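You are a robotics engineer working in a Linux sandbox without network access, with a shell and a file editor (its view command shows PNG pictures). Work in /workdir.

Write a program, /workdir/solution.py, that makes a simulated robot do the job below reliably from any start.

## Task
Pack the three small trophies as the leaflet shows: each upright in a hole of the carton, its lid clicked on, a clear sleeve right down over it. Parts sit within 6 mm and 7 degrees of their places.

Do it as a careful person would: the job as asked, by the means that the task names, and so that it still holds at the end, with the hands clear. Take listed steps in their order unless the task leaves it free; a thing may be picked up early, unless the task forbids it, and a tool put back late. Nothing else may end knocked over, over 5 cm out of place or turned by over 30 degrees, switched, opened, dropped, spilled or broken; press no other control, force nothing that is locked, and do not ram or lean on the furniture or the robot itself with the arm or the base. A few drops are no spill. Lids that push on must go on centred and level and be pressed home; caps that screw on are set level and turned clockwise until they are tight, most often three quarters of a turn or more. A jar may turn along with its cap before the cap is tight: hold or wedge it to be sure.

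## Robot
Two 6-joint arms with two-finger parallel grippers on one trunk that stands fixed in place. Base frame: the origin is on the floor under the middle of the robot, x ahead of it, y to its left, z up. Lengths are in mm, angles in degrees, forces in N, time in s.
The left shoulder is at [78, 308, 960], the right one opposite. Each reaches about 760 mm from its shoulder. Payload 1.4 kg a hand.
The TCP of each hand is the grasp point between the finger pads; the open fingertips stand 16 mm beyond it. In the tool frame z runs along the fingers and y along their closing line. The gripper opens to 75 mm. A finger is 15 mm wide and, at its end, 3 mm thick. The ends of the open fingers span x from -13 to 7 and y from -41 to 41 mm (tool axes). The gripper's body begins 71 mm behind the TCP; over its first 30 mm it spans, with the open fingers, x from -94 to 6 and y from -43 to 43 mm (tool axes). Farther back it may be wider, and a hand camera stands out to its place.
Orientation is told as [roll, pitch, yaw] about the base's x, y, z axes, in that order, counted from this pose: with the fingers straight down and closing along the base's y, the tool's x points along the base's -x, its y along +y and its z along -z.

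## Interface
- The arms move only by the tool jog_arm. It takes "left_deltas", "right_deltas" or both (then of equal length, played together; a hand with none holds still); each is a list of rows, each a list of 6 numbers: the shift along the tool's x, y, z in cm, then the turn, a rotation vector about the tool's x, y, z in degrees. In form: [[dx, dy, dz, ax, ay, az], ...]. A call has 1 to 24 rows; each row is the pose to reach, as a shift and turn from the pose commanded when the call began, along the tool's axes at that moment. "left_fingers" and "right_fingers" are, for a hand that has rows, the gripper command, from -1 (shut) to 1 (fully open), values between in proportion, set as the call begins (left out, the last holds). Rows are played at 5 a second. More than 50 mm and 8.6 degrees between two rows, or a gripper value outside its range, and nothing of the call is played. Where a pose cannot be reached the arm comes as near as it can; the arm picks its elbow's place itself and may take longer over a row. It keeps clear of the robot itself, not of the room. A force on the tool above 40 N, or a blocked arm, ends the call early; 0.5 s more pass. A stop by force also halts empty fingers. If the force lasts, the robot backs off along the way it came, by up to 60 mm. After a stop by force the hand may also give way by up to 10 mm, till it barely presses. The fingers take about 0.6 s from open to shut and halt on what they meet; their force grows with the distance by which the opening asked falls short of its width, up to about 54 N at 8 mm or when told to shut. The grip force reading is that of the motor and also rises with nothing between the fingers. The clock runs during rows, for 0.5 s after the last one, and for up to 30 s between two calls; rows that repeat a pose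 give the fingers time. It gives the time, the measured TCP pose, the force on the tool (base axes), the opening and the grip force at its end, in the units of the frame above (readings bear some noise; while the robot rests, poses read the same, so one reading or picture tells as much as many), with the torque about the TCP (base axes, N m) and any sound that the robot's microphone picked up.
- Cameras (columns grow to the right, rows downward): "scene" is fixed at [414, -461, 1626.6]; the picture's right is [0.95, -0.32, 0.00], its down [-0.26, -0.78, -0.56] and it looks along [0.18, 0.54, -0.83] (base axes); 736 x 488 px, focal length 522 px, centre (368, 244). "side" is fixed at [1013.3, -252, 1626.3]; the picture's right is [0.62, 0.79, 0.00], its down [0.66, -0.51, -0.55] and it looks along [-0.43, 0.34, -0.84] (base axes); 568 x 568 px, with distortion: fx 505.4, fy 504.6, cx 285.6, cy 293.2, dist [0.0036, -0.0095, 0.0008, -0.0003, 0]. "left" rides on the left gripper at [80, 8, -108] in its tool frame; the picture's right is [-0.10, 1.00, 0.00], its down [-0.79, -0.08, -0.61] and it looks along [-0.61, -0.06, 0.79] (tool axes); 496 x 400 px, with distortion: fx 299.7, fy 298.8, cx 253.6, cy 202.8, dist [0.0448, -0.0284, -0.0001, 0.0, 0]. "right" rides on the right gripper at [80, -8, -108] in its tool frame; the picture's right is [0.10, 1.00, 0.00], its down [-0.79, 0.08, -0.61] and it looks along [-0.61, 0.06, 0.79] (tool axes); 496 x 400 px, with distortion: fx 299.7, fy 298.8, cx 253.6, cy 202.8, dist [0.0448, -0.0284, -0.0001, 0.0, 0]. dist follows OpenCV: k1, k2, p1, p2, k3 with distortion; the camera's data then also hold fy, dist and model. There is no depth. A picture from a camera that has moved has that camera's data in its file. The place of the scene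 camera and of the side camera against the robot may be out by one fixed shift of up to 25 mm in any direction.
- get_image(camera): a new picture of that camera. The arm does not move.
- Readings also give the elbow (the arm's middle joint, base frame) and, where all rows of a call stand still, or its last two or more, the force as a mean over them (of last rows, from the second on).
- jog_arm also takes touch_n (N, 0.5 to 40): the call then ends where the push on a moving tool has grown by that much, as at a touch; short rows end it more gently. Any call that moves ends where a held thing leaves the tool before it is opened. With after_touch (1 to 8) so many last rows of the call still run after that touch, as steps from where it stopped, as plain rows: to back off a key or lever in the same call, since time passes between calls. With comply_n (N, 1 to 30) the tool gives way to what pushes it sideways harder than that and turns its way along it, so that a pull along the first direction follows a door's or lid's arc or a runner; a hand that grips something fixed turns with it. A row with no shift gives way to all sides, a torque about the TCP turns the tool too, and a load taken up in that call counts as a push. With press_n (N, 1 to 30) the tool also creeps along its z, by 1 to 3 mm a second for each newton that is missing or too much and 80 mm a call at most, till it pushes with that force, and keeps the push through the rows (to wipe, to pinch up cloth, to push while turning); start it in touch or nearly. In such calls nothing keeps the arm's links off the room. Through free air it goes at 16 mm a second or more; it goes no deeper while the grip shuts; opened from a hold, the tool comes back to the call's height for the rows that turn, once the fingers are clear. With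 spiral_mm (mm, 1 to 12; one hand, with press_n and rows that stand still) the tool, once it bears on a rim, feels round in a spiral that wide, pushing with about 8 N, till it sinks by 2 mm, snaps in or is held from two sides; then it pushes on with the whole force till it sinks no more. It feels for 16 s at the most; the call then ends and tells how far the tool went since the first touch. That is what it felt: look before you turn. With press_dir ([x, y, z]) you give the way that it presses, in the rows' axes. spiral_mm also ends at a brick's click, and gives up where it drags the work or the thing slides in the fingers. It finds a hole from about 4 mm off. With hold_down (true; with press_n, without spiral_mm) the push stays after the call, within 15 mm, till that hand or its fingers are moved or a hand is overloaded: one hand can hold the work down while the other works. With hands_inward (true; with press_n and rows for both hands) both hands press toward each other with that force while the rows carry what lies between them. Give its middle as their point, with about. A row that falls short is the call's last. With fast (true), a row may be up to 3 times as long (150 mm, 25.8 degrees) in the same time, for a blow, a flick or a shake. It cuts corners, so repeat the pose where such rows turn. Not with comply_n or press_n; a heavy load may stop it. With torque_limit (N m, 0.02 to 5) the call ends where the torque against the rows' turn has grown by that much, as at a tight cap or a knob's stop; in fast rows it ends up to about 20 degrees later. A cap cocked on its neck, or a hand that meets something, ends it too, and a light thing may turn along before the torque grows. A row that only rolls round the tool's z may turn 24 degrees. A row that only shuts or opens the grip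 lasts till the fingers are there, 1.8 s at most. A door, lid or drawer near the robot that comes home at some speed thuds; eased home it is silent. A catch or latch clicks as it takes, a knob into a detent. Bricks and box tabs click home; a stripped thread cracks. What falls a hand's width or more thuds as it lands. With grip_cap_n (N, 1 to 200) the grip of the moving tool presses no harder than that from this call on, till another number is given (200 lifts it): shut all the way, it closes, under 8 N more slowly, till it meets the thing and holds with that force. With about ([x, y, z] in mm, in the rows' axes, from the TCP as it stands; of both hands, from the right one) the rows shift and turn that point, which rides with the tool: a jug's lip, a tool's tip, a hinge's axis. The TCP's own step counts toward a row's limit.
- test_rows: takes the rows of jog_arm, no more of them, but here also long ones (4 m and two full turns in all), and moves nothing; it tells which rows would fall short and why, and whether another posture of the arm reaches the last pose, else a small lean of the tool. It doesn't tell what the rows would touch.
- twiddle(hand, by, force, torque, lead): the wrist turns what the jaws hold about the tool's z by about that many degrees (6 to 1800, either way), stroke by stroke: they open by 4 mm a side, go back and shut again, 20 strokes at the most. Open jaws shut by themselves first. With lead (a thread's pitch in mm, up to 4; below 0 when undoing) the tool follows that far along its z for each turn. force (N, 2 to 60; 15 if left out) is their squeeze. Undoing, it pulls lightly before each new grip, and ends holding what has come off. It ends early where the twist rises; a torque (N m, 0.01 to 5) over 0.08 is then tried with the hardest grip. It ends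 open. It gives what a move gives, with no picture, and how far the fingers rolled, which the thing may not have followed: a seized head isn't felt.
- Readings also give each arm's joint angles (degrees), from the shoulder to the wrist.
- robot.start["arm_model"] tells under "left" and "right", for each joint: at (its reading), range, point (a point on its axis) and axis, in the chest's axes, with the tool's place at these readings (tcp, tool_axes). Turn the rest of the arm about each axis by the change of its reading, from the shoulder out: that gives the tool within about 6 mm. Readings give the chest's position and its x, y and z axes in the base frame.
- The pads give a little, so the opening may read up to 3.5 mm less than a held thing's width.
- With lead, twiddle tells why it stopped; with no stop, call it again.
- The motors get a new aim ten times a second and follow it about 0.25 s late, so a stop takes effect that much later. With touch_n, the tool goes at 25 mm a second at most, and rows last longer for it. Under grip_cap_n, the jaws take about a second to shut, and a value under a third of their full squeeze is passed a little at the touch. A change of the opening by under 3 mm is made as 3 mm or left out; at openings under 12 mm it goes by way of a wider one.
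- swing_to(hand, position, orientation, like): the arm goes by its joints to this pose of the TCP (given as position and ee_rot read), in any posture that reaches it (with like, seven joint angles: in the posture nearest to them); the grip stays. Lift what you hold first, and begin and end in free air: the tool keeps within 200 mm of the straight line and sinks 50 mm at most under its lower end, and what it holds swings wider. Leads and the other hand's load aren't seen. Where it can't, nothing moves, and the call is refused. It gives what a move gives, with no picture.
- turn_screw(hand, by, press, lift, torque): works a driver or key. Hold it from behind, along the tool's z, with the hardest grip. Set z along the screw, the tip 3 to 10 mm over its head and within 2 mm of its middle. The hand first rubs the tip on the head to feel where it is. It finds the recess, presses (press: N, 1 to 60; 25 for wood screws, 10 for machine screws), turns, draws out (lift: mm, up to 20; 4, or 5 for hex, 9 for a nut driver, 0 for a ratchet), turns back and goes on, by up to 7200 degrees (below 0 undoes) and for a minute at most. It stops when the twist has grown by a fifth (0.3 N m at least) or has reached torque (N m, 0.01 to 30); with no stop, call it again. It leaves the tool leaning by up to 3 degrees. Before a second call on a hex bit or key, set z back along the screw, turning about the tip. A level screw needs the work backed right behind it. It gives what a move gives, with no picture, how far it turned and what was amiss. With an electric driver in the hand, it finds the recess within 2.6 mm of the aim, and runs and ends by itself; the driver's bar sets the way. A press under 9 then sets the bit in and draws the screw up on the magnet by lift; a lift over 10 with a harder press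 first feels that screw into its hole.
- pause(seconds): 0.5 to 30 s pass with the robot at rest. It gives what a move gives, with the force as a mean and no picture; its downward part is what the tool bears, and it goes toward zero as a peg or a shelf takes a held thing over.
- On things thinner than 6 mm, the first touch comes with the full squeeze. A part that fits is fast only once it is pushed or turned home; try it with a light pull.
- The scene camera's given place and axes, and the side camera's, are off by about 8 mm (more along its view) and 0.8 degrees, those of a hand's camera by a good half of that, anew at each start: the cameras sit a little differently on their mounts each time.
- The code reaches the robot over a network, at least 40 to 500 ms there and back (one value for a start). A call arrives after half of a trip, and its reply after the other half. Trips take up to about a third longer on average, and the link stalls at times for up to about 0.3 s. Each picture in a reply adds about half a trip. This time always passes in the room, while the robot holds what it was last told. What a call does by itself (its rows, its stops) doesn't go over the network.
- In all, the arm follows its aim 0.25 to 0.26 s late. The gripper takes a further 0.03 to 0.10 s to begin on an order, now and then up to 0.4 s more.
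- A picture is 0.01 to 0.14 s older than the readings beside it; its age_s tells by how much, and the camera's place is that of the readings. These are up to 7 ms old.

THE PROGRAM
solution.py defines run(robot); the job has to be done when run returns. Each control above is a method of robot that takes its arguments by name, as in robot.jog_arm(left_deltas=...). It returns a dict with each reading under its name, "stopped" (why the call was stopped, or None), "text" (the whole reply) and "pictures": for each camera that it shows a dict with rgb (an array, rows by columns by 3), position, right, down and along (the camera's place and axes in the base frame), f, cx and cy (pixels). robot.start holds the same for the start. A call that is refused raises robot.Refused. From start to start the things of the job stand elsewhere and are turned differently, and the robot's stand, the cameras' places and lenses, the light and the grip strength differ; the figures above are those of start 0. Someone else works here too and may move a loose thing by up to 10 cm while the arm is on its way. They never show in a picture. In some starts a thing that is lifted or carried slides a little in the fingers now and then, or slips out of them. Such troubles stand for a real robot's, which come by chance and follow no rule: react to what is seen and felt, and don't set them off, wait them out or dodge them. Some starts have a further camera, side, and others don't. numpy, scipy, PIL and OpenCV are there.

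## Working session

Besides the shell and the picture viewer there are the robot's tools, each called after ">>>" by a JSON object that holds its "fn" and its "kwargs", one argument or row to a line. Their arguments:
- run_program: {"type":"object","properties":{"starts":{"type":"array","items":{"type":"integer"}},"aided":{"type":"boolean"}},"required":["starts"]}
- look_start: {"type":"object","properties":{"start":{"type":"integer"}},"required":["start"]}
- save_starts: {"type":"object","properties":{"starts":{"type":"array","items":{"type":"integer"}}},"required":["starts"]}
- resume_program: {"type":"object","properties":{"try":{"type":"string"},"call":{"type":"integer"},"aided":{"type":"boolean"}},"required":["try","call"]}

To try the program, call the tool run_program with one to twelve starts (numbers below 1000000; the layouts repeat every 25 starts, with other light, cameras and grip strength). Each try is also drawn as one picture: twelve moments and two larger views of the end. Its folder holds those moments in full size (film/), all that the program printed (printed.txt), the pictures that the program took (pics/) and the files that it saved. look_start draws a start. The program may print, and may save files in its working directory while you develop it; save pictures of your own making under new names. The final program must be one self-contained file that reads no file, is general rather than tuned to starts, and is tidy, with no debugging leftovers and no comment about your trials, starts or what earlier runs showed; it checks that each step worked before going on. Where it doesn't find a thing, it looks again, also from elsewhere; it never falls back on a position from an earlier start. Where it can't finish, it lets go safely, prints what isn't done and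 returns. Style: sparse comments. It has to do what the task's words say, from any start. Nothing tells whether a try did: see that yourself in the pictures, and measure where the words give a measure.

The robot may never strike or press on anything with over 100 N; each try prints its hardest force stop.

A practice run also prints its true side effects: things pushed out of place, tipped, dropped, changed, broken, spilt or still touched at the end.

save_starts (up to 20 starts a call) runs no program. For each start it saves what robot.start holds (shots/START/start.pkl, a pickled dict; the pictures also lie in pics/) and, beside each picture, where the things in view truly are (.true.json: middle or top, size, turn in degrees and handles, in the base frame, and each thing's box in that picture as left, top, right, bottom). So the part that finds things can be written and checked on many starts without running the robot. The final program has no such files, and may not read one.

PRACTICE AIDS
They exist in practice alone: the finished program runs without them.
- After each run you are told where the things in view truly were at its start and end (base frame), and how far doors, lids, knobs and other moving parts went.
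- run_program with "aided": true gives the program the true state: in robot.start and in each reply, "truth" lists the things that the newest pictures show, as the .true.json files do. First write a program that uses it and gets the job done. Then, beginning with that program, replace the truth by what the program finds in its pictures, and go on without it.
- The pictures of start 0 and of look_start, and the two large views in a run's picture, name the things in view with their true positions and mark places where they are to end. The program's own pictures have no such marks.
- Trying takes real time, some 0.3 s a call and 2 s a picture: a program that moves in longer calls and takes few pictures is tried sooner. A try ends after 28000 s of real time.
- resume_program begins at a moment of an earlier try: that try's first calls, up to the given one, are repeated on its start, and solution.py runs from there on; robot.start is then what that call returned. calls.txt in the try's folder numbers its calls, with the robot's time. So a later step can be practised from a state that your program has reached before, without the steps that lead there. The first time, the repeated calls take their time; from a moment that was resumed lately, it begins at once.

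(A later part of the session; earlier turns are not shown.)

```bash
cd /workdir && cat src/c_calib.py src/d_see.py
```

```text
# ---------------------------------------------------------------- pictures and calibration

def camera_frame(picture):
    axes = np.array([picture["right"], picture["down"], picture["along"]]).T
    return pose(Rotation.from_matrix(axes).as_matrix(), picture["position"])


def sample(image, pixels, how=cv2.INTER_LINEAR):
    if pixels.size == 0:
        return np.zeros(pixels.shape[:-1] + image.shape[2:])
    flat = np.nan_to_num(pixels).reshape(-1, pixels.shape[-2], 2).astype(np.float32)
    return cv2.remap(image, flat, None, how).reshape(pixels.shape[:-1] + image.shape[2:])


def ramp(value, low, high):
    return np.clip((value - low) / (high - low), 0, 1)


GREEN, GOLD, BLUE, BROWN, CLEAR, EDGE = range(6)


class View:
    """An undistorted picture of a hand camera, with the state of both arms as it was taken."""

    def __init__(self, picture, arm, other):
        self.lens = np.array([[picture["f"], 0, picture["cx"] - 0.5], [0, picture.get("fy", picture["f"]), picture["cy"] - 0.5], [0, 0, 1]])
        raw = np.ascontiguousarray(picture["rgb"], np.uint8)
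        self.rgb, self.covered = (cv2.undistort(a, self.lens, np.array(picture.get("dist", np.zeros(5)))) for a in (raw, np.ones_like(raw[..., 0])))
        arm.note(camera_frame(picture) @ inv(arm.nominal_mount))
        self.arm, self.bent, self.gap = arm, arm.bent, arm.gap
        self.other_state = other, other.bent, other.gap
        self.spots = self.cached = None

    @property
    def frame(self):
        return self.arm.forward(self.arm.true_angles(self.bent)) @ self.arm.mount

    @property
    def doubt(self):
        """How far the camera may be from where it is reckoned."""
        return 0.85 + 6 * (1 - self.arm.trim_angles(self.bent)[1][0])

    @property
    def other(self):
        arm, bent, gap = self.other_state
        return arm, arm.true_angles(bent), gap

    def imagined(self, q, gap):
        """A stand-in for the view from another posture, good for telling what would be in sight."""
        view, other = copy.copy(self), self.other_state[0]
        view.bent, view.gap, view.other_state = self.arm.bent_for(q), gap, (other, other.bent, other.gap)
        view.cached = None, None, view.free(2).astype(np.float32)
        return view

    def pixels(self, seen):
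        return (seen @ self.lens.T)[..., :2] / np.maximum(seen[..., 2:], 1e-3)

    def project(self, points):
        return self.pixels(place(inv(self.frame), points))

    def rays(self, pixels):
        return unit(vec(pixels[..., 0], pixels[..., 1], 1) @ inv(self.lens).T @ self.frame[:3, :3].T)

    def on_plane(self, pixels, height):
        eye, rays = self.frame[:3, 3], self.rays(pixels)
        return eye + rays * (height - eye[2]) / np.minimum(rays[..., 2:], -1e-3)

    def free(self, margin):
        """Mask of the pixels that the camera's own hand leaves free."""
        mask = np.zeros(self.rgb.shape[:2], np.uint8)
        mask[1:-1, 1:-1] = 1
        blocks = [vec(*grid([-94, 7], [-62, 62], [-64, -90]))]
        for s, i in itertools.product((-1, 1), range(len(FINGER_Z) - 1)):
            blocks.append(np.vstack([vec([7, 7, -FINGER_BACK[k]], s * (self.gap / 2 + np.array([0, FINGER_THICK[k], 0])), FINGER_Z[k])
                                     for k in (i, i + 1)]))
        for block in blocks:
            corners = self.pixels(place(inv(self.arm.mount), block))
            cv2.fillConvexPoly(mask, cv2.convexHull(corners.round().astype(np.int32)), 0)
        mask[1:] = np.minimum.accumulate(mask[1:], 0)
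        return cv2.erode(mask * self.covered, np.ones((2 * margin + 1,) * 2, np.uint8))

    def layers(self):
        """The smoothed picture, how well each pixel matches each colour, and the free mask."""
        if self.cached is None:
            smooth, free = cv2.GaussianBlur(self.rgb.astype(np.float32), (0, 0), 0.7), self.free(2)
            top = smooth.max(2)
            grey = (top - smooth.min(2) < 0.3 * top) & (top > 60) & (top < 240) & (free > 0)
            cast = np.median(smooth[grey] / smooth[grey].mean(1, keepdims=True), 0) if grey.sum() > 2000 else 1
            r, g, b = np.moveaxis(smooth / cast, -1, 0)
            warm = (np.minimum(r, g) - b) / (top + 15)
            colours = [ramp((g - r - 0.1 * b) / (g + 12), 0.1, 0.3),
                       np.maximum(ramp(warm, 0.2, 0.38) * ramp(r / (g + 1), 0.85, 0.97), ramp(r, 235, 250) * ramp(warm, 0.03, 0.12)),
                       ramp((b - np.maximum(r, g)) / (b + 12), 0.12, 0.35),
                       ramp((r - b) / (r + 12), 0.1, 0.3),
                       cv2.GaussianBlur(np.clip(8 * (b - r) / (b + r + 20), -2, 2), (0, 0), 1)]
            self.cached = smooth, np.dstack(colours).astype(np.float16), free.astype(np.float32)
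        return self.cached

    def colour(self, which):
        return self.layers()[1][..., which].astype(np.float32)

    def edges(self):
        """For each pixel a complex number: how clear an edge is there, and twice the heading of its level normal."""
        green = self.layers()[0][..., 1]
        (rows, columns), (down, right) = np.indices(green.shape), np.gradient(green)
        normal = vec(right, down, -right * columns - down * rows) @ (self.lens @ self.frame[:3, :3].T @ [1, 1j, 0])
        steep = right ** 2 + down ** 2
        return steep / (steep + (1 + 0.01 * green) ** 2) * normal ** 2 / (np.abs(normal) ** 2 + 1e-9)

    def features(self):
        if self.spots is None:
            sift = cv2.SIFT_create(900, contrastThreshold=0.012, enable_precise_upscale=True)
            points, marks = sift.detectAndCompute(cv2.cvtColor(self.rgb, cv2.COLOR_RGB2GRAY), self.free(8))
            keep = [i for i, p in enumerate(points) if p.size < 9]
            self.spots = np.array([points[i].pt for i in keep]).reshape(-1, 2)
            self.marks = np.sqrt(marks[keep] / marks[keep].sum(1, keepdims=True)) if keep else np.zeros((0, 128))
        return self.spots, self.marks


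class Calibration:
    """Finds joint offsets and camera mounts that make the hand cameras' pictures agree with each other."""

    SPREAD = np.tile([1.7, 1, 1, 5, 5, 5, 6, 6, 10, 0.6, 0.6, 0.6, 5, 8, 5, 0.2, 0.2, 0.5], 2)
    # The outer edge of a finger as its camera sees it: height along the tool's z, thickness.
    FINGER_EDGE = np.array([[12, 2.3], [-13, 6.9], [-44, 20.1], [-54, 23.45]])

    def __init__(self, arms):
        self.arms, self.views, self.matches, self.finger_edges = arms, [], [], {}

    def add(self, view):
        spots, marks = view.features()
        if len(spots) < 10:
            return
        starts = np.cumsum([0] + [len(v.spots) for v in self.views])
        rays, eye, mine = view.rays(spots), view.frame[:3, 3], np.arange(len(spots))
        for start, earlier in zip(starts, self.views):
            base = eye - earlier.frame[:3, 3]
            likeness = marks @ earlier.marks.T
            theirs = likeness.argmax(1)
            best, good = likeness[mine, theirs], likeness.argmax(0)[theirs] == mine
            likeness[mine, theirs] = 0
            good &= 1 - best < 0.55 * (1 - likeness.max(1))
            good &= np.abs((unit(np.cross(base, rays)) * earlier.rays(earlier.spots[theirs])).sum(1)) < 0.2
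            if good.sum() >= 6 and norm(base) > 15:
                self.matches.append(np.c_[starts[-1] + mine[good], start + theirs[good]])
        self.views.append(view)

    def measure_fingers(self, arm, views):
        """Places the camera on its hand by the open fingers, which stand out in the mean of many pictures."""
        mean = cv2.GaussianBlur(np.mean([v.rgb.max(2) for v in views], 0).astype(np.float32), (0, 0), 0.7)
        edge = np.vstack([np.linspace(a, b, 12)[1:-1] for a, b in zip(self.FINGER_EDGE, self.FINGER_EDGE[1:])])
        slope = np.repeat(np.diff(self.FINGER_EDGE, axis=0), 10, 0)
        half, pixels = views[0].gap / 2, views[0].pixels
        points = np.vstack([vec(7, s * (half + edge[:, 1]), edge[:, 0]) for s in (-1, 1)] + [vec(7, [-half - 0.5, half + 0.5] * 3, 13.8)])
        tangents = unit(np.vstack([vec(0, slope[:, 1], s * slope[:, 0]) for s in (-1, 1)] + [vec(0, np.ones(6), 0)]))

        def outline(error):
            to_camera = inv(arm.nominal_mount @ from_step(error))
            at = pixels(place(to_camera, points))
            return at, unit(pixels(place(to_camera, points + tangents)) - at)[..., ::-1] * [1, -1]

        errors = vec(*grid(np.arange(-14, 14.1, 1), np.arange(-14, 14.1, 1), np.arange(-24, 24.1, 2)), 0, 0, 0)
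        at, normals = outline(errors)
        error = errors[np.tanh((sample(mean, at + 3 * normals) - sample(mean, at - 3 * normals)) / 40).sum(1).argmax()]
        for reach in (5, 2.5):
            at, normals = outline(error)
            steps = np.arange(-reach, reach + 0.01, 0.1)
            lines = at[:, None] + normals[:, None] * steps[:, None]
            rise = sample(mean, lines + normals[:, None], cv2.INTER_CUBIC) - sample(mean, lines - normals[:, None], cv2.INTER_CUBIC)
            found = at + normals * steps[rise.argmax(1), None]

            def misses(error, found=found, normals=normals):
                return ((outline(error)[0] - found) * normals).sum(-1)

            for _ in range(4):
                miss = misses(error)
                slopes = (misses(error + 1e-3 * np.eye(6)[:3]) - miss).T * 1e3
                weights = 1 / (1 + (3 * miss / reach) ** 2)
                error = error - np.r_[np.linalg.solve(slopes.T * weights @ slopes, slopes.T * weights @ miss), 0, 0, 0]
        if np.median(np.abs(misses(error))) < 0.8:
            arm.mount_error, self.finger_edges[arm] = error, misses

    def solve(self, new_views, gates):
        """Bundle adjustment; `gates` are the shrinking pixel errors up to which a match counts."""
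        for view in new_views:
            self.add(view)
        if not self.matches:
            raise Trouble("the hand cameras' pictures have nothing in common")
        matches = np.vstack(self.matches)
        owner = np.repeat(np.arange(len(self.views)), [len(v.spots) for v in self.views])
        seen = np.vstack([(v.spots - v.lens[:2, 2]) / np.diag(v.lens)[:2] for v in self.views])
        bent, side = np.array([v.bent for v in self.views]), np.array([self.arms.index(v.arm) for v in self.views])
        x = np.concatenate([np.r_[arm.offsets, arm.mount_error, arm.trim_error] for arm in self.arms])

        def cameras(x):
            out = np.zeros((len(bent), 4, 4))
            for k, (arm, own) in enumerate(zip(self.arms, x.reshape(2, -1))):
                arm.correct(own)
                out[side == k] = arm.forward(arm.true_angles(bent[side == k])) @ arm.mount
            return out

        for gate in gates:
            frames = cameras(x)[owner]
            rays, eyes = unit(np.einsum("nij,nj->ni", frames[:, :3, :3], vec(*seen.T, 1))), frames[:, :3, 3]
            first, second = (np.cross(eyes[matches[:, 0]] - eyes[matches[:, 1]], rays[m]) for m in matches.T)
            off = 300 * (first * rays[matches[:, 1]]).sum(1) / np.sqrt((first ** 2 + second ** 2).sum(1))
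            good = matches[np.abs(off) < gate]
            if len(good) < 30:
                raise Trouble("the hand cameras' pictures do not agree")
            if gate > 4:
                used, track = good.ravel(), np.repeat(np.arange(len(good)), 2)
            else:
                labels = connected_components(sparse.coo_matrix((np.ones(len(good)), good.T), (len(seen),) * 2), directed=False)[1]
                used = np.unique(good)
                track = np.unique(labels[used], return_inverse=True)[1]
            gather = sparse.csr_matrix((np.ones(len(used)), (track, np.arange(len(used)))))

            def per_track(square, right):
                square, right = ((gather @ a.reshape(len(used), -1)).reshape(-1, *a.shape[1:]) for a in (square, right))
                return np.linalg.solve(square + 1e-9 * np.eye(3), right)[track]

            def reproject(x):
                frames = cameras(x)[owner[used]]
                local = np.einsum("nji,nj->ni", frames[:, :3, :3], points - frames[:, :3, 3])
                return 300 * (local[:, :2] / local[:, 2:] - seen[used]), local

            across, pull = np.eye(3) - rays[used, :, None] * rays[used, None, :], np.ones((len(used), 1, 1))
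            for _ in range(4):
                points = per_track(across * pull, across @ eyes[used, :, None] * pull)[..., 0]
                miss, local = reproject(x)
                trust = (local[:, 2] > 80) * (local[:, 2] < 4000) / (1 + (miss ** 2).sum(1) / (gate / 3) ** 2)
                pull = (trust * (300 / np.maximum(local[:, 2], 80)) ** 2 + 1e-6)[:, None, None]
            by_point = np.concatenate([np.tile(np.eye(2), (len(used), 1, 1)), -(local[:, :2] / local[:, 2:])[..., None]], -1)
            by_point = 300 / local[:, 2, None, None] * by_point @ frames[used, :3, :3].transpose(0, 2, 1)
            system = np.stack([(reproject(x + e)[0] - miss) * 1e3 for e in 1e-3 * np.eye(len(x))] + [miss], -1)
            by_point, system = (a * np.sqrt(trust)[:, None, None] for a in (by_point, system))
            flipped = by_point.transpose(0, 2, 1)
            rows = [(system - by_point @ per_track(flipped @ by_point, flipped @ system)).reshape(-1, len(x) + 1), np.c_[np.eye(len(x)), x] / self.SPREAD[:, None]]
            for arm, misses in self.finger_edges.items():
                own = 18 * self.arms.index(arm) + np.arange(6, 12)
                edge = misses(x[own])
                block = np.zeros((len(edge), len(x) + 1))
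                block[:, own], block[:, -1] = (misses(x[own] + 1e-3 * np.eye(6)) - edge).T * 1e3, edge
                rows.append(block / np.sqrt(1 + edge ** 2)[:, None])
            rows = np.vstack(rows)
            x -= np.linalg.solve(rows[:, :-1].T @ rows[:, :-1], rows[:, :-1].T @ rows[:, -1])
        cameras(x)
        return np.median(norm(miss, axis=1)), trust.sum()


# ---------------------------------------------------------------- finding things

# What is seen of the turned parts: lower height, its radius, upper height, its radius, colour.
SURFACES = {
    "trophy": [(0, 8, 3, 8, GOLD), (3, 6.5, 22, 6.5, GOLD), (22, 8, 26, 8, GOLD), (26, 8, 60, 17, None), (60, 17, 108, 20, None), (108, 18, 149, 21.2, GREEN)],
    "lid": [(0, 18, 4, 18, None), (4, 24, 8.5, 24, GOLD), (8.5, 19.5, 11.5, 19.5, GOLD), (11.5, 14.5, 14.5, 14.5, GOLD),
            (14.5, 9, 17.5, 9, GOLD), (17.5, 4, 21, 4, None), (21, 7, 33.5, 7, GOLD), (33.5, 6.5, 37.5, 2, GOLD)],
    "sleeve": [(0, 34.6, 160, 34.6, CLEAR)],
}
SQUARE = np.array([(1, 0, 0), (0, 1, 0), (-1, 0, 0), (0, -1, 0)], float)


def radial(angles):
    return vec(np.cos(np.radians(angles)), np.sin(np.radians(angles)), 0)


def edge(points, tangents, outward, colour):
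    return np.hstack([*np.broadcast_arrays(points, tangents, outward), np.full((len(points), 1), colour)])


def ring(centre, radius, colour):
    out = radial(np.linspace(0, 360, int(8 + 1.3 * radius), endpoint=False))
    return edge(centre + radius * out, np.cross(UP, out), out, colour)
< truncated lines 274-276 >
...acing, inset, side=1):
    way = np.cross(UP, out)
    reach = np.abs(way) @ half - inset
    return edge(centre + half * out + way * np.linspace(-reach, reach, int(2 * reach / spacing))[:, None], way, side * out, colour)


def outline(kind, eye):
    """The edges of a thing that show from an eye: points, their normals square to the line of sight, colours."""
    edges = []
    if kind == "crate":
        edges = [side_of(52 * UP, vec(142, 107, 0), out, BLUE, 10, 30) for out in SQUARE]
    elif kind == "carton":
        for out in SQUARE:
            half = vec(123, 42, 0)
            edges.append(side_of(UP * CARTON_TOP * (out @ (eye - half * out) < 0), half, out, BROWN, 12, 5))
            for cell in CELLS:
                behind = out @ (eye - cell) > CELL_HALF
                edges.append(side_of(cell + UP * (CARTON_TOP if behind else CELL_FLOOR), vec(CELL_HALF, CELL_HALF, 0), out, BROWN, 9, 8, -1))
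        edges += [ring(cell + HOLE_MOUTH * UP, HOLE_RADIUS, BROWN) for cell in CELLS]
    else:
        for z0, r0, z1, r1, colour in (s for s in SURFACES[kind] if s[4] is not None):
            slope = (r1 - r0) / (z1 - z0)
            spread = np.degrees(np.arccos(np.clip((r0 + slope * (eye[2] - z0)) / norm(eye[:2]), -1, 1)))
            heights = np.linspace(0, z1 - z0, 2 + int(2 * (z1 - z0 - 2) ** 0.5))[1:-1, None]
            for out in radial(heading(eye) + np.array([-spread, spread])):
                edges.append(edge(r0 * out + z0 * UP + heights * (UP + slope * out), UP + slope * out, out, colour))
            edges += [ring(z0 * UP, r0, colour), ring(z1 * UP, r1, colour)]
    points, tangents, outward, colours = np.split(np.vstack(edges), [3, 6, 9], 1)
    sight, colours = unit(points - eye), colours[:, 0].astype(int)
    normals = unit(np.cross(tangents, sight))
    normals *= np.sign((normals * outward).sum(1, keepdims=True))
    if kind == "crate":
        points, shown = points + 8 * normals, normals[:, 2] > -0.3
    elif kind == "carton":
        top = points + sight * ((CARTON_TOP - points[:, 2]) / np.minimum(sight[:, 2], -1e-3))[:, None]
        top[:, 0] -= CELL_PITCH * np.round(points[:, 0] / CELL_PITCH)
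        shown = (np.abs(points[:, :2]) > [122, 41]).any(1) | (np.abs(top[:, :2]).max(1) < CELL_HALF + 0.1)
    else:
        profile = np.array([s[:4] for s in SURFACES[kind]], float).reshape(-1, 2)
        rays = (points + 0.3 * normals)[:, None] + sight[:, None] * np.arange(-60, 61, 1.5)[:, None]
        inside = norm(rays[..., :2], axis=-1) < np.interp(rays[..., 2], *profile.T, -1, -1)
        near_rim = (points[:, 2] == profile[-1, 0]) & (eye[2] > profile[-1, 0] + 15) & (kind != "lid") & inside.any(1)
        colours[near_rim] = EDGE
        shown = ~inside.any(1) | near_rim
    return points[shown], normals[shown], colours[shown]


def edge_candidates(view, points, normals, colours, reach):
    """The best few edges across each outline point: their offsets along its normal, and how well they suit it."""
    smooth = view.layers()[0]
    offsets = np.arange(-reach, reach + 0.01, 0.2 if reach < 6 else 0.4)
    lines = view.project(points[:, None] + normals[:, None] * offsets[:, None])
    across = unit(lines[:, -1] - lines[:, 0])[:, None]
    sideways = across[..., ::-1] * [1, -1]
    inner, outer = (sum(sample(smooth, lines + s * across + t * sideways) for t in (-1.5, 0, 1.5)) / 3 for s in (-0.75, 0.75))
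    step = ndimage.gaussian_filter1d(norm(outer - inner, axis=-1), 1.2)
    suits = np.full(step.shape, 0.7)
    for colour in set(colours) - {EDGE}:
        own, layer = colours == colour, view.colour(colour)
        depths = (-2, -5) if colour == GREEN else (-2.2,)
        within = np.max([sample(layer, lines[own] + d * across[own]) for d in depths], 0)
        suits[own] = np.clip((0.6 if colour == CLEAR else 0.2) + 1.5 * (within - sample(layer, lines[own] + 2.2 * across[own])), 0.05, 1)
    merit = suits * step ** 2 / (step ** 2 + (5 + 0.02 * (inner + outer).mean(-1)) ** 2) * sample(view.layers()[2], lines)
    merit[:, 1:-1] *= (step[:, 1:-1] > step[:, :-2]) & (step[:, 1:-1] >= step[:, 2:])
    best = 1 + np.argsort(-merit[:, 1:-1], 1)[:, :4]
    return offsets[best], np.take_along_axis(merit, best, 1)


def hidden(eye, points, things, arm, q, gap):
    """Which points lie behind one of the things or an arm."""
    rays = points[..., None, :] + (eye - points)[..., None, :] * np.linspace(0.12, 0.97, 26)[:, None] ** 2
    blocked = arm.distance(rays, q, gap) < 4
    for thing in things:
        near = norm(rays - thing.middle, axis=-1) < (85 if thing.kind in SHAPES else 200)
        if near.any():
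            blocked[near] |= thing.distance(rays[near]) < 0.5
    return blocked.any(-1)


def in_sight(thing, view, others):
    """The part of a thing's outline that a view shows, in the base frame."""
    eye = view.frame[:3, 3]
    points, normals, colours = outline(thing.kind, place(inv(thing.frame), eye)[0])
    points, normals = place(thing.frame, points), normals @ thing.frame[:3, :3].T
    shown = sample(view.layers()[2], view.project(points)) > 0.99
    if shown.any():
        shown[shown] = ~hidden(eye, points[shown], [t for t in others if t is not thing and {t.kind, thing.kind} != {"sleeve"}], *view.other)
    return points[shown], normals[shown], colours[shown]


def roam(thing, views, prior, others):
    """Draws frames round the expected one and closes in on those that have the thing's colours just within its outline."""
    expected, pivot, spread = prior
    tests = []
    for view in views:
        points, normals, colours = in_sight(thing, view, others)
        for colour in set(colours) - {EDGE}:
            own = colours == colour
            spots = np.vstack([points[own] + depth * normals[own] for depth in (-5, -1.5, 1.5, 5)])
            tests.append((view, view.colour(colour) * view.layers()[2], spots, np.repeat([1, 1, -1, -1], own.sum())))
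    if not tests:
        return
    draw, mean, scatter = np.random.default_rng(0), np.zeros(6), np.diag(np.square(spread))
    for count in (500, 300, 200, 150, 100):
        steps = draw.multivariate_normal(mean, scatter, count)
        moves = pivot @ from_step(steps) @ inv(pivot)
        score = sum(sample(layer, view.pixels(place(inv(view.frame) @ moves, spots))) @ signs for view, layer, spots, signs in tests)
        best = steps[np.argsort(((steps / spread) ** 2).sum(1) - score)[:15]]
        mean, scatter = best[:4].mean(0), np.cov(best.T) + np.diag(np.square(spread)) / 400
    thing.frame = pivot @ from_step(mean) @ inv(pivot) @ expected


def fit(things, views, priors, others, reach, starts=1):
    """Moves things till their outlines lie on edges of the pictures, rates each match and returns a score for the whole.

    A prior is the expected frame, a pivot frame and the spread of the shift and turn about that pivot.
    Every view but the first may be off by a small shift of its own, and in each an outline may look a little wider.
    """
    swells = [0.6] * len(things)
    doubts = [0.01] + [np.hypot(views[0].doubt, view.doubt) for view in views[1:]]
    spread = np.concatenate([p[2] for p in priors] + [[doubt] * 3 + swells for doubt in doubts])
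    state, rows = np.zeros(len(spread)), []
    for k, (thing, (expected, pivot, _)) in enumerate(zip(things, priors)):
        state[6 * k:6 * k + 6] = to_step(inv(pivot) @ thing.frame @ inv(expected) @ pivot)
        centre = (thing.frame @ inv(expected) @ pivot)[:3, 3]
        thing.match = thing.seen = 0
        for j, view in enumerate(views):
            points, normals, colours = in_sight(thing, view, others)
            if len(points) > 5:
                slopes = np.zeros((len(points), len(spread)))
                slopes[:, 6 * k:6 * k + 6] = np.hstack([normals @ pivot[:3, :3], np.radians(np.cross(points - centre, normals)) @ pivot[:3, :3]])
                own = slopes[:, 6 * len(things) + (3 + len(things)) * j:]
                own[:, :3], own[:, 3 + k] = normals, 1
                noise = np.hypot(0.4, norm(points - view.frame[:3, 3], axis=1) / 400)
                rows.append((slopes, noise, np.full(len(points), k), *edge_candidates(view, points, normals, colours, reach)))
    if not rows:
        return -np.inf
    slopes, noise, owner, offsets, merits = (np.concatenate(column) for column in zip(*rows))
    guesses = np.random.default_rng(0).normal(size=(starts, len(spread))) * spread
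    guesses *= np.minimum(1, np.linspace(0, 0.7 * reach, starts) / np.sqrt(np.mean((guesses @ slopes.T) ** 2, 1)))[:, None]
    stray, share = 0.15, 0.3
    for blur in reach * np.array([0.2, 0.2, 0.14, 0.1, 0.07, 0.05, 0.03, 0, 0, 0]):
        variance = noise ** 2 + blur ** 2
        likely = merits * np.exp(-(offsets - (guesses @ slopes.T)[..., None]) ** 2 / (2 * variance[:, None]))
        weights = share * likely / ((stray + likely.sum(-1)) * variance)[..., None]
        system = slopes.T * weights.sum(-1)[:, None] @ slopes + np.diag(spread ** -2)
        guesses = np.linalg.solve(system, ((weights * offsets).sum(-1) @ slopes - state / spread ** 2)[..., None])[..., 0]
    scores = share * np.log1p(likely.max(-1) / stray).sum(1) - (((state + guesses) / spread) ** 2).sum(1) / 2
    best = scores.argmax()
    for k, (thing, (expected, pivot, _)) in enumerate(zip(things, priors)):
        thing.frame = pivot @ from_step((state + guesses[best])[6 * k:6 * k + 6]) @ inv(pivot) @ expected
        normals, hits = slopes[owner == k, 6 * k:6 * k + 3], likely[best, owner == k].max(-1)
        # The match is that of the direction in which the outline fits worst.
        met = normals.T * hits @ normals + 8 * np.eye(3) * hits.sum() / (len(hits) + 20)
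        thing.seen, thing.match = len(hits), linalg.eigvalsh(met, normals.T @ normals + 8 * np.eye(3))[0]
    return scores[best]


def probes(kind):
    """Groups of points at which a colour speaks for a thing (positive weight) or against it."""
    round_ = radial(np.arange(0, 360, 12))
    across = (round_ @ [1, -1j, 0]) ** 2
    if kind == "crate":
        rim = np.vstack([side_of(52 * UP, vec(138, 103, 0), out, BLUE, 30, 20)[:, :3] for out in SQUARE])
        return [(rim, BLUE, 1), (rim * [1.2, 1.26, 1], BLUE, -1)]
    if kind == "carton":
        walls = np.vstack([vec(*grid(np.linspace(-110, 110, 8), [-40.5, 40.5]), 30), vec(*grid(np.linspace(-121.5, 121.5, 4), [-25, 0, 25]), 30)])
        return [(walls, BROWN, 1), ((CELLS[:, None] + 24 * round_[::5] + 30 * UP).reshape(-1, 3), BROWN, -1)]
    if kind == "trophy":
        heights, widths = np.array([2, 12, 24, 38, 52, 66, 80, 100]), np.array([4, 3, 4, 8, 13, 16, 18, 17])
        return [(vec(0, *grid([-12, 0, 12], [110, 128, 145])), GREEN, 0.7), (vec(0, [-30, -30, -10, 10, 30, 30], [120, 145, 160, 160, 145, 120]), GREEN, -0.4),
                *[(vec(0, s * widths, heights), BROWN, 0.3) for s in (-1, 0, 1)], *[(vec(0, s * (widths + 17), heights), BROWN, -0.3) for s in (-1, 1)]]
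    if kind == "lid":
        return [(14 * round_[::2] + 10 * UP, GOLD, 0.7), (36 * round_[::2] + 10 * UP, GOLD, -0.7), (23 * round_ + 5 * UP, EDGE, across)]
    return [(33.5 * round_ + z * UP, EDGE, across) for z in (1, 55, 105, SLEEVE_HEIGHT - 2)]


def search(kind, views, stances, others, count, corner, extent):
    """The likeliest frames of a thing within an area, given the heights and turns that it may rest in."""
    cell = 3.0
    size = tuple(int(e / cell) for e in extent)
    height, width = views[0].rgb.shape[:2]
    pixels, weights = vec(np.arange(4, width, 8), np.arange(4, height, 8)[:, None]), {}
    for view in views:
        steepness = np.maximum(-view.rays(pixels)[..., 2], 0)
        ground = view.on_plane(pixels[steepness > 0.4], corner[2, 3] + 25)
        steepness[steepness > 0.4] *= ~hidden(view.frame[:3, 3], ground, others, *view.other)
        weights[view] = view.layers()[2] * cv2.resize(np.float32(ramp(steepness, 0.3, 1) ** 2), (width, height))

    @functools.cache
    def layer(view, colour):
        values = view.edges() if colour == EDGE else view.colour(colour)
        return cv2.blur(np.float32(vec(values.real, values.imag, 1)), (3, 3)) * weights[view][..., None]

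    @functools.cache
    def plan(colour, level):
        total, floor = 0, corner @ shift(z=level)
        for view in views:
            warp = view.lens @ (inv(view.frame) @ floor)[:3, [0, 1, 3]] * [cell, cell, 1]
            above = view.frame[2, 3] > floor[2, 3] + 30
            total += cv2.warpPerspective(layer(view, colour), warp, size, flags=cv2.INTER_LINEAR | cv2.WARP_INVERSE_MAP) * above
        return (total[..., 0] + 1j * total[..., 1]) / (total[..., 2] + (0.5 if colour == EDGE else 0.1))

    sectors = 12 if kind == "trophy" else 1
    best, which = np.zeros((sectors, *size[::-1]), np.float32), np.zeros((sectors, *size[::-1]), int)
    for i, stance in enumerate(stances):
        score, sector = 0, i * sectors // len(stances)
        for points, colour, weight in probes(kind):
            turned = np.exp(-2j * np.radians(heading((corner @ stance)[:3, 0]))) if colour == EDGE else 1
            shares = np.full(len(points), turned * weight / len(points), np.complex64)
            for (x, y, z), share in zip(np.round(place(stance, points) / [cell, cell, 5]).astype(int), shares):
                score += np.roll((share * plan(colour, 5 * z)).real, (-y, -x), (0, 1))
        which[sector, score > best[sector]] = i
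        best[sector] = np.maximum(best[sector], score)
    peaks = np.argwhere((best == ndimage.maximum_filter(best, (3, 13, 13), mode="wrap")) & (best > 0.1))
    return [corner @ shift(cell * x, cell * y) @ stances[which[k, y, x]] for k, y, x in sorted(peaks, key=lambda p: -best[tuple(p)])[:count]]


def resting(thing, slide, rise=1.5):
    """The prior of a thing that may have slid about on what it rests on."""
    tilt = 2.0 if thing.kind == "trophy" or lean(thing.frame) > 20 else 0.5
    return thing.frame, shift(*thing.middle if lean(thing.frame) > 20 else thing.frame[:3, 3]), [slide, slide, rise, tilt, tilt, slide / 2]


def gripped(arm, slack=0.6):
    """The prior of a held thing, which may have slid and swung but stays midway between the pads."""
    centre = along(arm.hold, along(inv(arm.hold), 6)[2])
    return arm.tool @ shift(y=-centre[1]) @ arm.hold, arm.tool @ shift(z=6), [4, slack, 4, 1.5, 6, 1.5]


def locate(thing, views, prior, others, reach=8):
    """Fits a thing as if it had hardly moved and from where its colours lead, and keeps the better."""
    results, (expected, pivot, spread) = [], prior
    for favour, assumed in ((4, (expected, pivot, 0.3 * np.array(spread))), (0, prior)):
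        thing.frame = expected
        if not favour:
            roam(thing, views, prior, others)
        fit([thing], views, [assumed], others, reach, 20)
        results.append((fit([thing], views, [assumed], others, 4) + favour, thing.frame, thing.match, thing.seen))
    _, thing.frame, thing.match, thing.seen = max(results, key=lambda result: result[0])
```

```bash
cd /workdir && cat src/e_plan.py src/f_look.py
```

```text
# ---------------------------------------------------------------- planning

def grip(height, tilt, azimuth=0.0, depth=0.0):
    """The tool in a part's frame: on its axis, closing across it, tilted away from pointing down it."""
    return shift(z=height) @ turn("z", azimuth) @ turn("y", 180 - np.asarray(tilt)) @ shift(z=depth)


def holds(height, tilts, depth):
    return grip(height, np.unique(np.r_[tilts, -np.array(tilts)]), 0, depth)


# Ways to hold a part: to set it in its place, and merely to carry it, by its top or low down.
SETTING_HOLDS = {"trophy": holds(141, range(0, 91, 5), -2), "lid": holds(32, range(0, 66, 3), -8), "sleeve": holds(147, range(0, 91, 5), -6)}
TOP_HOLDS = {"trophy": holds(141, range(40, 126, 5), -3)}
LOW_HOLDS = {"trophy": holds(13, range(70, 141, 5), -10)}
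APPROACH, UNEXPLORED = 50.0, 925.0


def width(kind, hold):
    return 2 * np.interp(along(hold, 6)[2], *np.reshape(SHAPES[kind], (-1, 2)).T)


def opening(kind, hold):
    return min(width(kind, hold) + 20, OPEN)


def at_top(kind, grips):
    return grips[..., 2, 3] > 0.7 * SHAPES[kind][-1][2]


class Space:
    """What stands where, and how the arms get round it."""

    def __init__(self, arms):
        self.arms, self.things, self.bench, self.tray_top = arms, [], None, SLEEVE_HEIGHT + 15
        self.random = np.random.default_rng(0)

    def other(self, arm):
        return self.arms[arm is self.arms[0]]

    def all(self, kind):
        return [t for t in self.things if t.kind == kind]

    def distance(self, points, skip=()):
        """Distance to the table, the robot's stand, the things and the unexplored space round them."""
        if self.bench is None:
            return points[..., 2] - UNEXPLORED
        x, y, z = np.moveaxis(place(inv(self.bench), points), -1, 0)
        out = np.minimum.reduce([z, outside(points[..., 0] - 135, points[..., 2] - 905), outside(points[..., 0] - 176, points[..., 2] - 848),
                                 outside(points[..., 0] - 110, np.abs(points[..., 1]) - 130),
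                                 outside(440 - np.abs(x - 275), z - 75), outside(425 - x, z - self.tray_top),
                                 outside(x + 270, z - 220), outside(x - 340, 165 + 0.25 * z - y, z - 270)])
        for thing in self.things:
            if thing not in skip:
                near = norm(points - thing.middle, axis=-1) < (170 if thing.kind in SHAPES else 280)
                out[near] = np.minimum(out[near], thing.distance(points[near]))
        return out

    def clearance(self, arm, q, gap=None, load=None, skip=(), alone=False):
        """The least distance of an arm and its load (thing, hold) from all else, for a stack of postures."""
        thing, hold = load or (arm.held, arm.hold)
        points, radii = arm.balls(q, arm.gap if gap is None else gap, place(hold, thing.skin()) if thing else np.zeros((0, 3)))
        distance = self.distance(points, [thing, *skip])
        if not alone:
            distance = np.minimum(distance, self.other(arm).distance(points))
        return (distance - radii).min(-1)

    def route(self, arm, goal, gap=None, margin=22.0):
        """Postures that lead to the goal; the margin shrinks toward ends that lie close to something."""
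        ends = np.array([arm.q, goal])
        marks = vec([0, 87, -44, 0], 0, [0, -117, -166, 100])
        tight, at = self.clearance(arm, ends, gap), place(arm.forward(ends), marks)

        def free(q):
            away = norm(place(arm.forward(q), marks)[:, None] - at, axis=-1).max(-1)
            return self.clearance(arm, q, gap) > np.minimum((tight - 2 + 0.15 * away).min(1), margin)

        def joined(a, b):
            return free(np.linspace(a, b, 7)[1:-1]).all() and free(np.linspace(a, b, int(np.abs(a - b).sum() / 2.5) + 3)).all()

        if joined(*ends):
            return [goal]
        tools = arm.forward(ends)
        back, up = grid([0, 40, 90], [0, 40, 90, 160])
        vias = [arm.inverse(shift(z=up) @ tool @ shift(z=-back)) for tool in tools]
        blend = ends[0] + self.random.random((240, 1)) * (ends[1] - ends[0])
        vias = np.vstack(vias + [blend + self.random.random((240, 1)) * self.random.normal([0, -35, 0, 0, 0, 0], [25, 20, 30, 40, 15, 15], (240, 6))])
        vias = vias[arm.room(vias) > 0]
        vias = vias[free(vias)]
        lengths = norm((vias[:, None] - ends) * [1, 1, 1, 0.6, 0.5, 0.3], axis=-1)
        reached = [[], []]
        for via in vias[np.argsort(lengths.sum(1))][:90]:
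            sees = [joined(end, via) for end in ends]
            if all(sees):
                return [via, goal]
            for k in np.flatnonzero(sees):
                reached[k].append(via)
                for partner in reached[1 - k][-3:]:
                    if joined(via, partner):
                        return [partner, via, goal] if k else [via, partner, goal]
        if margin > 4:
            return self.route(arm, goal, gap, 0.4 * margin)
        raise NoWay(f"no free way for the {arm.side} arm")

    def travel(self, arm, goal, gap=None):
        arm.follow(self.route(arm, goal, gap), 0.7 if arm.held else 1.0, gap)

    def park(self, arm):
        rest = np.array([-12, -15, 95, 60, 90, 0.0])
        if np.abs(arm.q - rest).max() > 3:
            self.travel(arm, rest)

    def viewpoint(self, view, points, distance, elevation, unlike=(), skip=(), busy=None):
        """A posture from which the view's camera shows the points, and from another side than the eyes `unlike`.

        `busy` are postures that the other arm is about to take.
        """
        arm, other, centre = view.arm, self.other(view.arm), points.mean(0)
        azimuth, rise, far, roll, up, aside = self.random.uniform([0, 12, -0.3, 0, -10, -22], [360, 85, 1.1, 360, 26, 22], (40000, 6)).T
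        cameras = shift(*centre) @ grip(0, rise - 90, azimuth, -distance * np.exp(far)) @ turn("z", roll) @ turn("x", -up) @ turn("y", aside)
        q = arm.inverse(cameras @ inv(arm.mount))
        room = arm.room(q)
        able = room > 5
        cost = (3 * np.abs(far) + np.abs(rise - elevation) / 30 + norm(q - arm.q, axis=1) / 200 + 3 * np.exp(-np.abs(room) / 10))[able]
        cameras, q = cameras[able], q[able]
        if len(q) == 0:
            return None
        cost += 8 * (1 - sample(view.free(12), view.pixels(place(inv(cameras), points))).mean(1))
        for eye in unlike:
            cost += 2.5 * (unit(cameras[:, :3, 3] - centre) @ unit(eye - centre)) ** 4
        order, busy, found = np.argsort(cost)[:3000], [other.q] if busy is None else busy, []
        for batch in np.array_split(order, 1 + len(order) // 200):
            batch = batch[self.clearance(arm, q[batch], OPEN) > 25]
            for posture in busy:
                balls, radii = arm.balls(q[batch], OPEN)
                batch = batch[(other.distance(balls, posture, OPEN) - radii).min(-1) > 30]
            for i in batch[:40]:
                blocked = hidden(cameras[i, :3, 3], points, [t for t in self.things if t not in skip], other, busy[0], other.gap)
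                found.append((cost[i] + 8 * blocked.mean(), i))
            if len(found) >= 40:
                break
        return q[min(found)[1]] if found else None

    def rate(self, arm, thing, frame, grips, lift, straight=1.0):
        """For each hold on a part at this frame: its cost (infinite if it can't be done) and the best tool pose."""
        tools = frame @ turn("z", np.arange(0, 360, 4)) @ grips[:, None]
        q = arm.inverse(np.array([tools, shift(z=lift) @ tools, tools @ shift(z=-APPROACH)]))
        room, roll = arm.room(q).min(0), np.abs(tools[..., 2, 1])
        cost = np.exp(-np.abs(room) / 15) + 3 * np.exp(-np.abs(room) / 5) + 8 * roll + straight * np.abs(q[0, ..., 4] - 90) / 80
        cost += sum(6 * np.exp(-(norm(q - posture, axis=-1).min(0) / 20) ** 2) for posture in arm.balked)
        able = (room > 0) & (roll < 0.45)
        cost[~able] = np.inf
        if able.any():
            clear = self.clearance(arm, q[:, able], opening(thing.kind, grips[0]), (None, None), [thing], alone=True)
            clear = (clear.T / [1, 2, 2]).min(1)
            cost[able] += np.where(clear > 0.5, 12 / (np.abs(clear) + 2), np.inf)
        return cost.min(1), tools[np.arange(len(grips)), cost.argmin(1)]

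    def meeting(self, giver, grips, costs):
        """The poses of both tools at which the other hand can take the giver's part by one of these holds."""
        draw, count = self.random, 100000
        taker, part = self.other(giver), giver.held
        gap = max(opening(part.kind, hold) for hold in (grips[0], inv(giver.hold)))
        pairings = (giver.hold @ turn("z", np.arange(0, 360, 6)) @ grips[:, None]).reshape(-1, 4, 4)
        balls = taker.hand_balls(gap)
        apart = np.min([(hand_distance(place(shift(z=a) @ pairings @ shift(z=-b), balls[:, :3]), gap) - balls[:, 3]).min(1)
                        for a, b in ((0, 0), (APPROACH, 0), (0, APPROACH))], 0)
        costs = np.where(apart > 10, np.repeat(costs, 60) + 25 / np.abs(apart), np.inf)
        if costs.min() == np.inf:
            return None
        liking = np.exp(costs.min() - costs)
        chosen = draw.choice(len(costs), count, p=liking / liking.sum())
        spots = draw.uniform([-80, -100, 100], [420, 130, 300], (count, 3))
        gives = (self.bench @ pose(position=spots) @ turn("z", draw.uniform(0, 360, count)) @ turn("y", draw.uniform(0, 170, count))
                 @ shift(z=-80) @ turn("z", draw.uniform(0, 360, count)) @ inv(giver.hold))
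        takes = gives @ pairings[chosen]
        room = np.minimum(giver.room(giver.inverse(gives)), taker.room(taker.inverse(takes)))
        cost = np.where(room > 5, costs[chosen] + 2 * np.exp(-np.abs(room) / 15) + spots[:, 2] / 200, np.inf)
        for i in np.argsort(cost)[:min(400, np.isfinite(cost).sum())]:
            giving, taking = giver.inverse(gives[i] @ shift(z=[0, -APPROACH])), taker.inverse(takes[i] @ shift(z=[0, -APPROACH]))
            points, radii = taker.balls(taking, gap)
            if (min(giver.room(giving).min(), taker.room(taking).min()) > 3
                    and all((giver.distance(points, q, gap) - radii * 1.15).min() > 8 for q in giving)
                    and self.clearance(giver, giving, gap, alone=True).min() > 20
                    and self.clearance(taker, taking, gap, skip=[part], alone=True).min() > 20):
                return gives[i], takes[i]
        return None


# ---------------------------------------------------------------- keeping track

PARTS = ("trophy", "lid", "sleeve")
WAYS = turn("z", np.arange(0, 360, 3))
LYING_TROPHY = shift(z=20) @ turn("y", 85.5) @ shift(z=-128)
# How each thing may rest on the bench: as it is supplied, then as it may lie after a fall.
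STANCES = {
    "crate": [(shift(z=np.arange(-40, 41, 10))[:, None] @ WAYS[np.r_[-30:30]]).reshape(-1, 4, 4)],
    "carton": [WAYS[np.r_[-30:30]]],
    "trophy": [shift(z=6) @ WAYS @ LYING_TROPHY],
    "lid": [shift(z=[3]), shift(z=[CELL_FLOOR]), shift(z=20) @ WAYS[::6] @ turn("y", 123) @ shift(z=-8)],
    "sleeve": [shift(z=[3]), shift(z=SLEEVE_RADIUS) @ WAYS[:60] @ turn("y", 90) @ shift(z=-SLEEVE_HEIGHT / 2)],
}
SWEEP = np.array([(0, 100, 60, 105, -20), (18, 85, 72, 75, 40), (-14, 100, 58, 90, 0), (24, 76, 70, 110, -50), (14, 84, 46, 80, 20)])
SWEEP_TURNS = {"left": np.array([-55, -25, 0, 25, 45]), "right": np.array([-15, 0, 18, 35, 52])}


class Scene(Space):
    """Finds the things with the hand cameras. The bench frame is where the crate first stood, x along the table."""

    def __init__(self, robot):
        super().__init__([Arm(robot, "left"), Arm(robot, "right")])
        self.robot, self.calibration, self.last_view = robot, Calibration(self.arms), {}
        self.carton = None

    def picture(self, arm):
        self.last_view[arm] = View(self.robot.get_image(camera=arm.side)["pictures"][arm.side], arm, self.other(arm))
        return self.last_view[arm]

    @property
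    def area(self):
        return self.bench @ shift(-190, -270), (910, 540)

    def placed(self, kind, cell):
        return next((t for t in self.all(kind) if t.cell == cell), None)

    def seat(self, kind, cell):
        if kind == "lid":
            return self.placed("trophy", cell).frame @ shift(z=TROPHY_HEIGHT - LID_PLUG)
        return self.carton.frame @ shift(CELLS[cell, 0], 0, HOLE_FLOOR if kind == "trophy" else CELL_FLOOR)

    def open_cells(self, kind):
        below = PARTS[:PARTS.index(kind)]
        return [cell for cell in range(3) if all(self.placed(k, cell) for k in below) and not self.placed(kind, cell)]

    def seated(self, part, cell):
        off = inv(self.seat(part.kind, cell)) @ part.frame
        return norm(off[:2, 3]) < 5 and -8 < off[2, 3] < 5 and lean(off) < 5

    def explore(self):
        """Calibrates the arms on pictures from high above the table, and finds the bench by the crate."""
        views = []
        for more in (0, 12, -12):
            for arm in self.arms:
                self.park(arm)
            for arm in self.arms:
                for q in np.c_[SWEEP_TURNS[arm.side] + more, SWEEP]:
                    self.travel(arm, q, OPEN)
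                    views.append(self.picture(arm))
                self.park(arm)
                views.append(self.picture(arm))
                self.calibration.measure_fingers(arm, views[-6:])
            self.calibration.solve(views[-12:], [60, 30, 12, 6, 3, 2])
            self.things = self.seek("crate", views, 1, [], [], shift(60, 800, 740) @ turn("z", -90), (1500, 900))
            if self.things:
                self.bench = moved_onto(self.things[0].frame, shift(*self.things[0].frame[:3, 3]))
                self.things += self.seek("lid", views, 3, [], self.things, *self.area)
                return
        raise Trouble("the crate is nowhere to be seen")

    def look_round(self, widely):
        """Pictures of each stretch of the bench from several sides, taken with the free hands."""
        spots = place(inv(self.bench), np.array([thing.middle for thing in self.things]))
        tray = spots[spots[:, 0] > 430, 1]
        tray = (tray.min() + tray.max()) / 2 if len(tray) else 30
        stretches = [(vec(*grid([-100, 0, 100], [-70, 0, 70]), 25), 280), (vec(*grid([190, 300, 410], [-70, 30]), 40), 280),
                     (vec(*grid([490, 600], tray + np.array([-120, 0, 120]), [15, 160])), 380)]
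        views, eyes, free = [], [[], [], []], [arm for arm in self.arms if not arm.held]
        for arm in free:
            self.park(arm)
        self.tray_top = SLEEVE_HEIGHT + 15
        for arm in free:
            for k in [0, 0, 1, 1, 2] if arm.side == "left" else [2, 2, 2, 1, 1, 0]:
                points, distance = stretches[k]
                points = place(self.bench, points + widely * self.random.normal(0, [50, 70, 0], points.shape))
                parts = [t for t in self.things if t.kind in PARTS]
                q = self.viewpoint(self.last_view[arm], points, distance + 60 * widely, 65, eyes[k], parts)
                if q is not None:
                    with contextlib.suppress(NoWay):
                        self.travel(arm, q, OPEN)
                        views.append(self.picture(arm))
                        eyes[k].append(views[-1].frame[:3, 3])
            self.park(arm)
        if len(views) < 2:
            raise Trouble("no free view of the bench")
        return views

    def seek(self, kind, views, count, guesses, known, corner, extent):
        """Up to `count` things of a kind, at the guessed frames or anywhere in an area."""
        found, tried = [], []
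        for stances in STANCES[kind]:
            if len(found) >= count:
                break
            for frame in guesses + search(kind, views, stances, known, 2 * count + 1, corner, extent):
                tried.append(Thing(kind, frame))
                locate(tried[-1], views, resting(tried[-1], 8, 3 if kind in PARTS else 8), known, 16 if kind == "crate" else 8)
            found, guesses = [], []
            for thing in sorted(tried, key=lambda t: -t.evidence):
                core = np.array([thing.frame[:3, 3], thing.middle, 2 * thing.middle - thing.frame[:3, 3]])
                if thing.evidence > 1 and all(t.distance(core).min() > 3 for t in found + known if t.kind == kind):
                    found.append(thing)
        return found[:count]

    def survey(self, widely=False):
        """Looks round and finds all things anew, but for those in hand and the trophies with their lids on."""
        views = self.look_round(widely)
        if self.carton is None:
            self.calibration.solve(views, [12, 6, 3, 2, 1.5, 1.5])
        area, held = self.area, [arm.held for arm in self.arms if arm.held]
        known = self.seek("crate", views, 1, [t.frame for t in self.all("crate")], held, *area) or self.all("crate")
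        cartons = self.seek("carton", views, 1, [t.frame for t in self.all("carton")], [t for t in self.things if t is not self.carton], *area)
        if not cartons:
            raise Trouble("the carton is nowhere to be seen")
        earlier = [t for t in self.things if t not in held]
        for part in (t for t in earlier if t.cell is not None):
            part.frame = cartons[0].frame @ inv(self.carton.frame) @ part.frame
        capped = [t for t in earlier if t.cell is not None and t.kind != "sleeve" and self.placed("lid", t.cell)]
        self.carton, self.things = cartons[0], known + cartons + held + capped
        for kind in ("sleeve", "trophy", "lid"):
            cells, former = self.open_cells(kind), [t for t in earlier if t.kind == kind and t not in capped]
            guesses = [self.seat(kind, cell) for cell in cells] + [t.frame for t in former if t.cell is None]
            for part in self.seek(kind, views, 3 - len(self.all(kind)), guesses, self.things, *area):
                part.cell = next((cell for cell in cells if kind != "lid" and self.seated(part, cell)), None)
                self.things.append(part)
            # What was out of sight this time is taken to be where it was last seen.
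            for part in former:
                if part.evidence > 1 and len(self.all(kind)) < 3 and all(norm(t.middle - part.middle) > 30 for t in self.all(kind)):
                    self.things.append(part)
        self.tray_top = TRAY_RIM

    def take_stock(self, widely):
        for again in range(3):
            self.survey(widely or again > 0)
            if all(len(self.all(kind)) == 3 for kind in PARTS):
                return

    def watch(self, arm, posts=()):
        """Pictures of what an arm is doing: its own, and the other hand's from where it stands and from its other posts."""
        watcher = self.other(arm)
        views = [self.picture(watcher)]
        for q in [q for q in posts if np.abs(q - watcher.q).max() > 3]:
            with contextlib.suppress(NoWay):
                self.travel(watcher, q, OPEN)
                views.append(self.picture(watcher))
        return [self.picture(arm), *views]

    def track(self, views, things, priors):
        """Measures things afresh, as seen from the first view; returns how far they lie from where they were thought."""
        before = [thing.frame for thing in things]
        for thing, prior in zip(things, priors):
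            locate(thing, views, prior, self.things)
        fit(things, views, priors, self.things, 4)
        missing = [thing.kind for thing in things if thing.evidence < 1]
        for thing, frame in zip(things, before):
            if missing:
                thing.frame = frame
            elif thing is self.carton:
                for part in (t for t in self.things if t.cell is not None and t not in things):
                    part.frame = thing.frame @ inv(frame) @ part.frame
        if missing:
            raise Trouble(f"the {missing[0]} is not where it was")
        for arm in self.arms:
            if arm.held in things:
                arm.take(arm.held)
        return max(norm(thing.middle - Thing(thing.kind, frame).middle) for thing, frame in zip(things, before))
```

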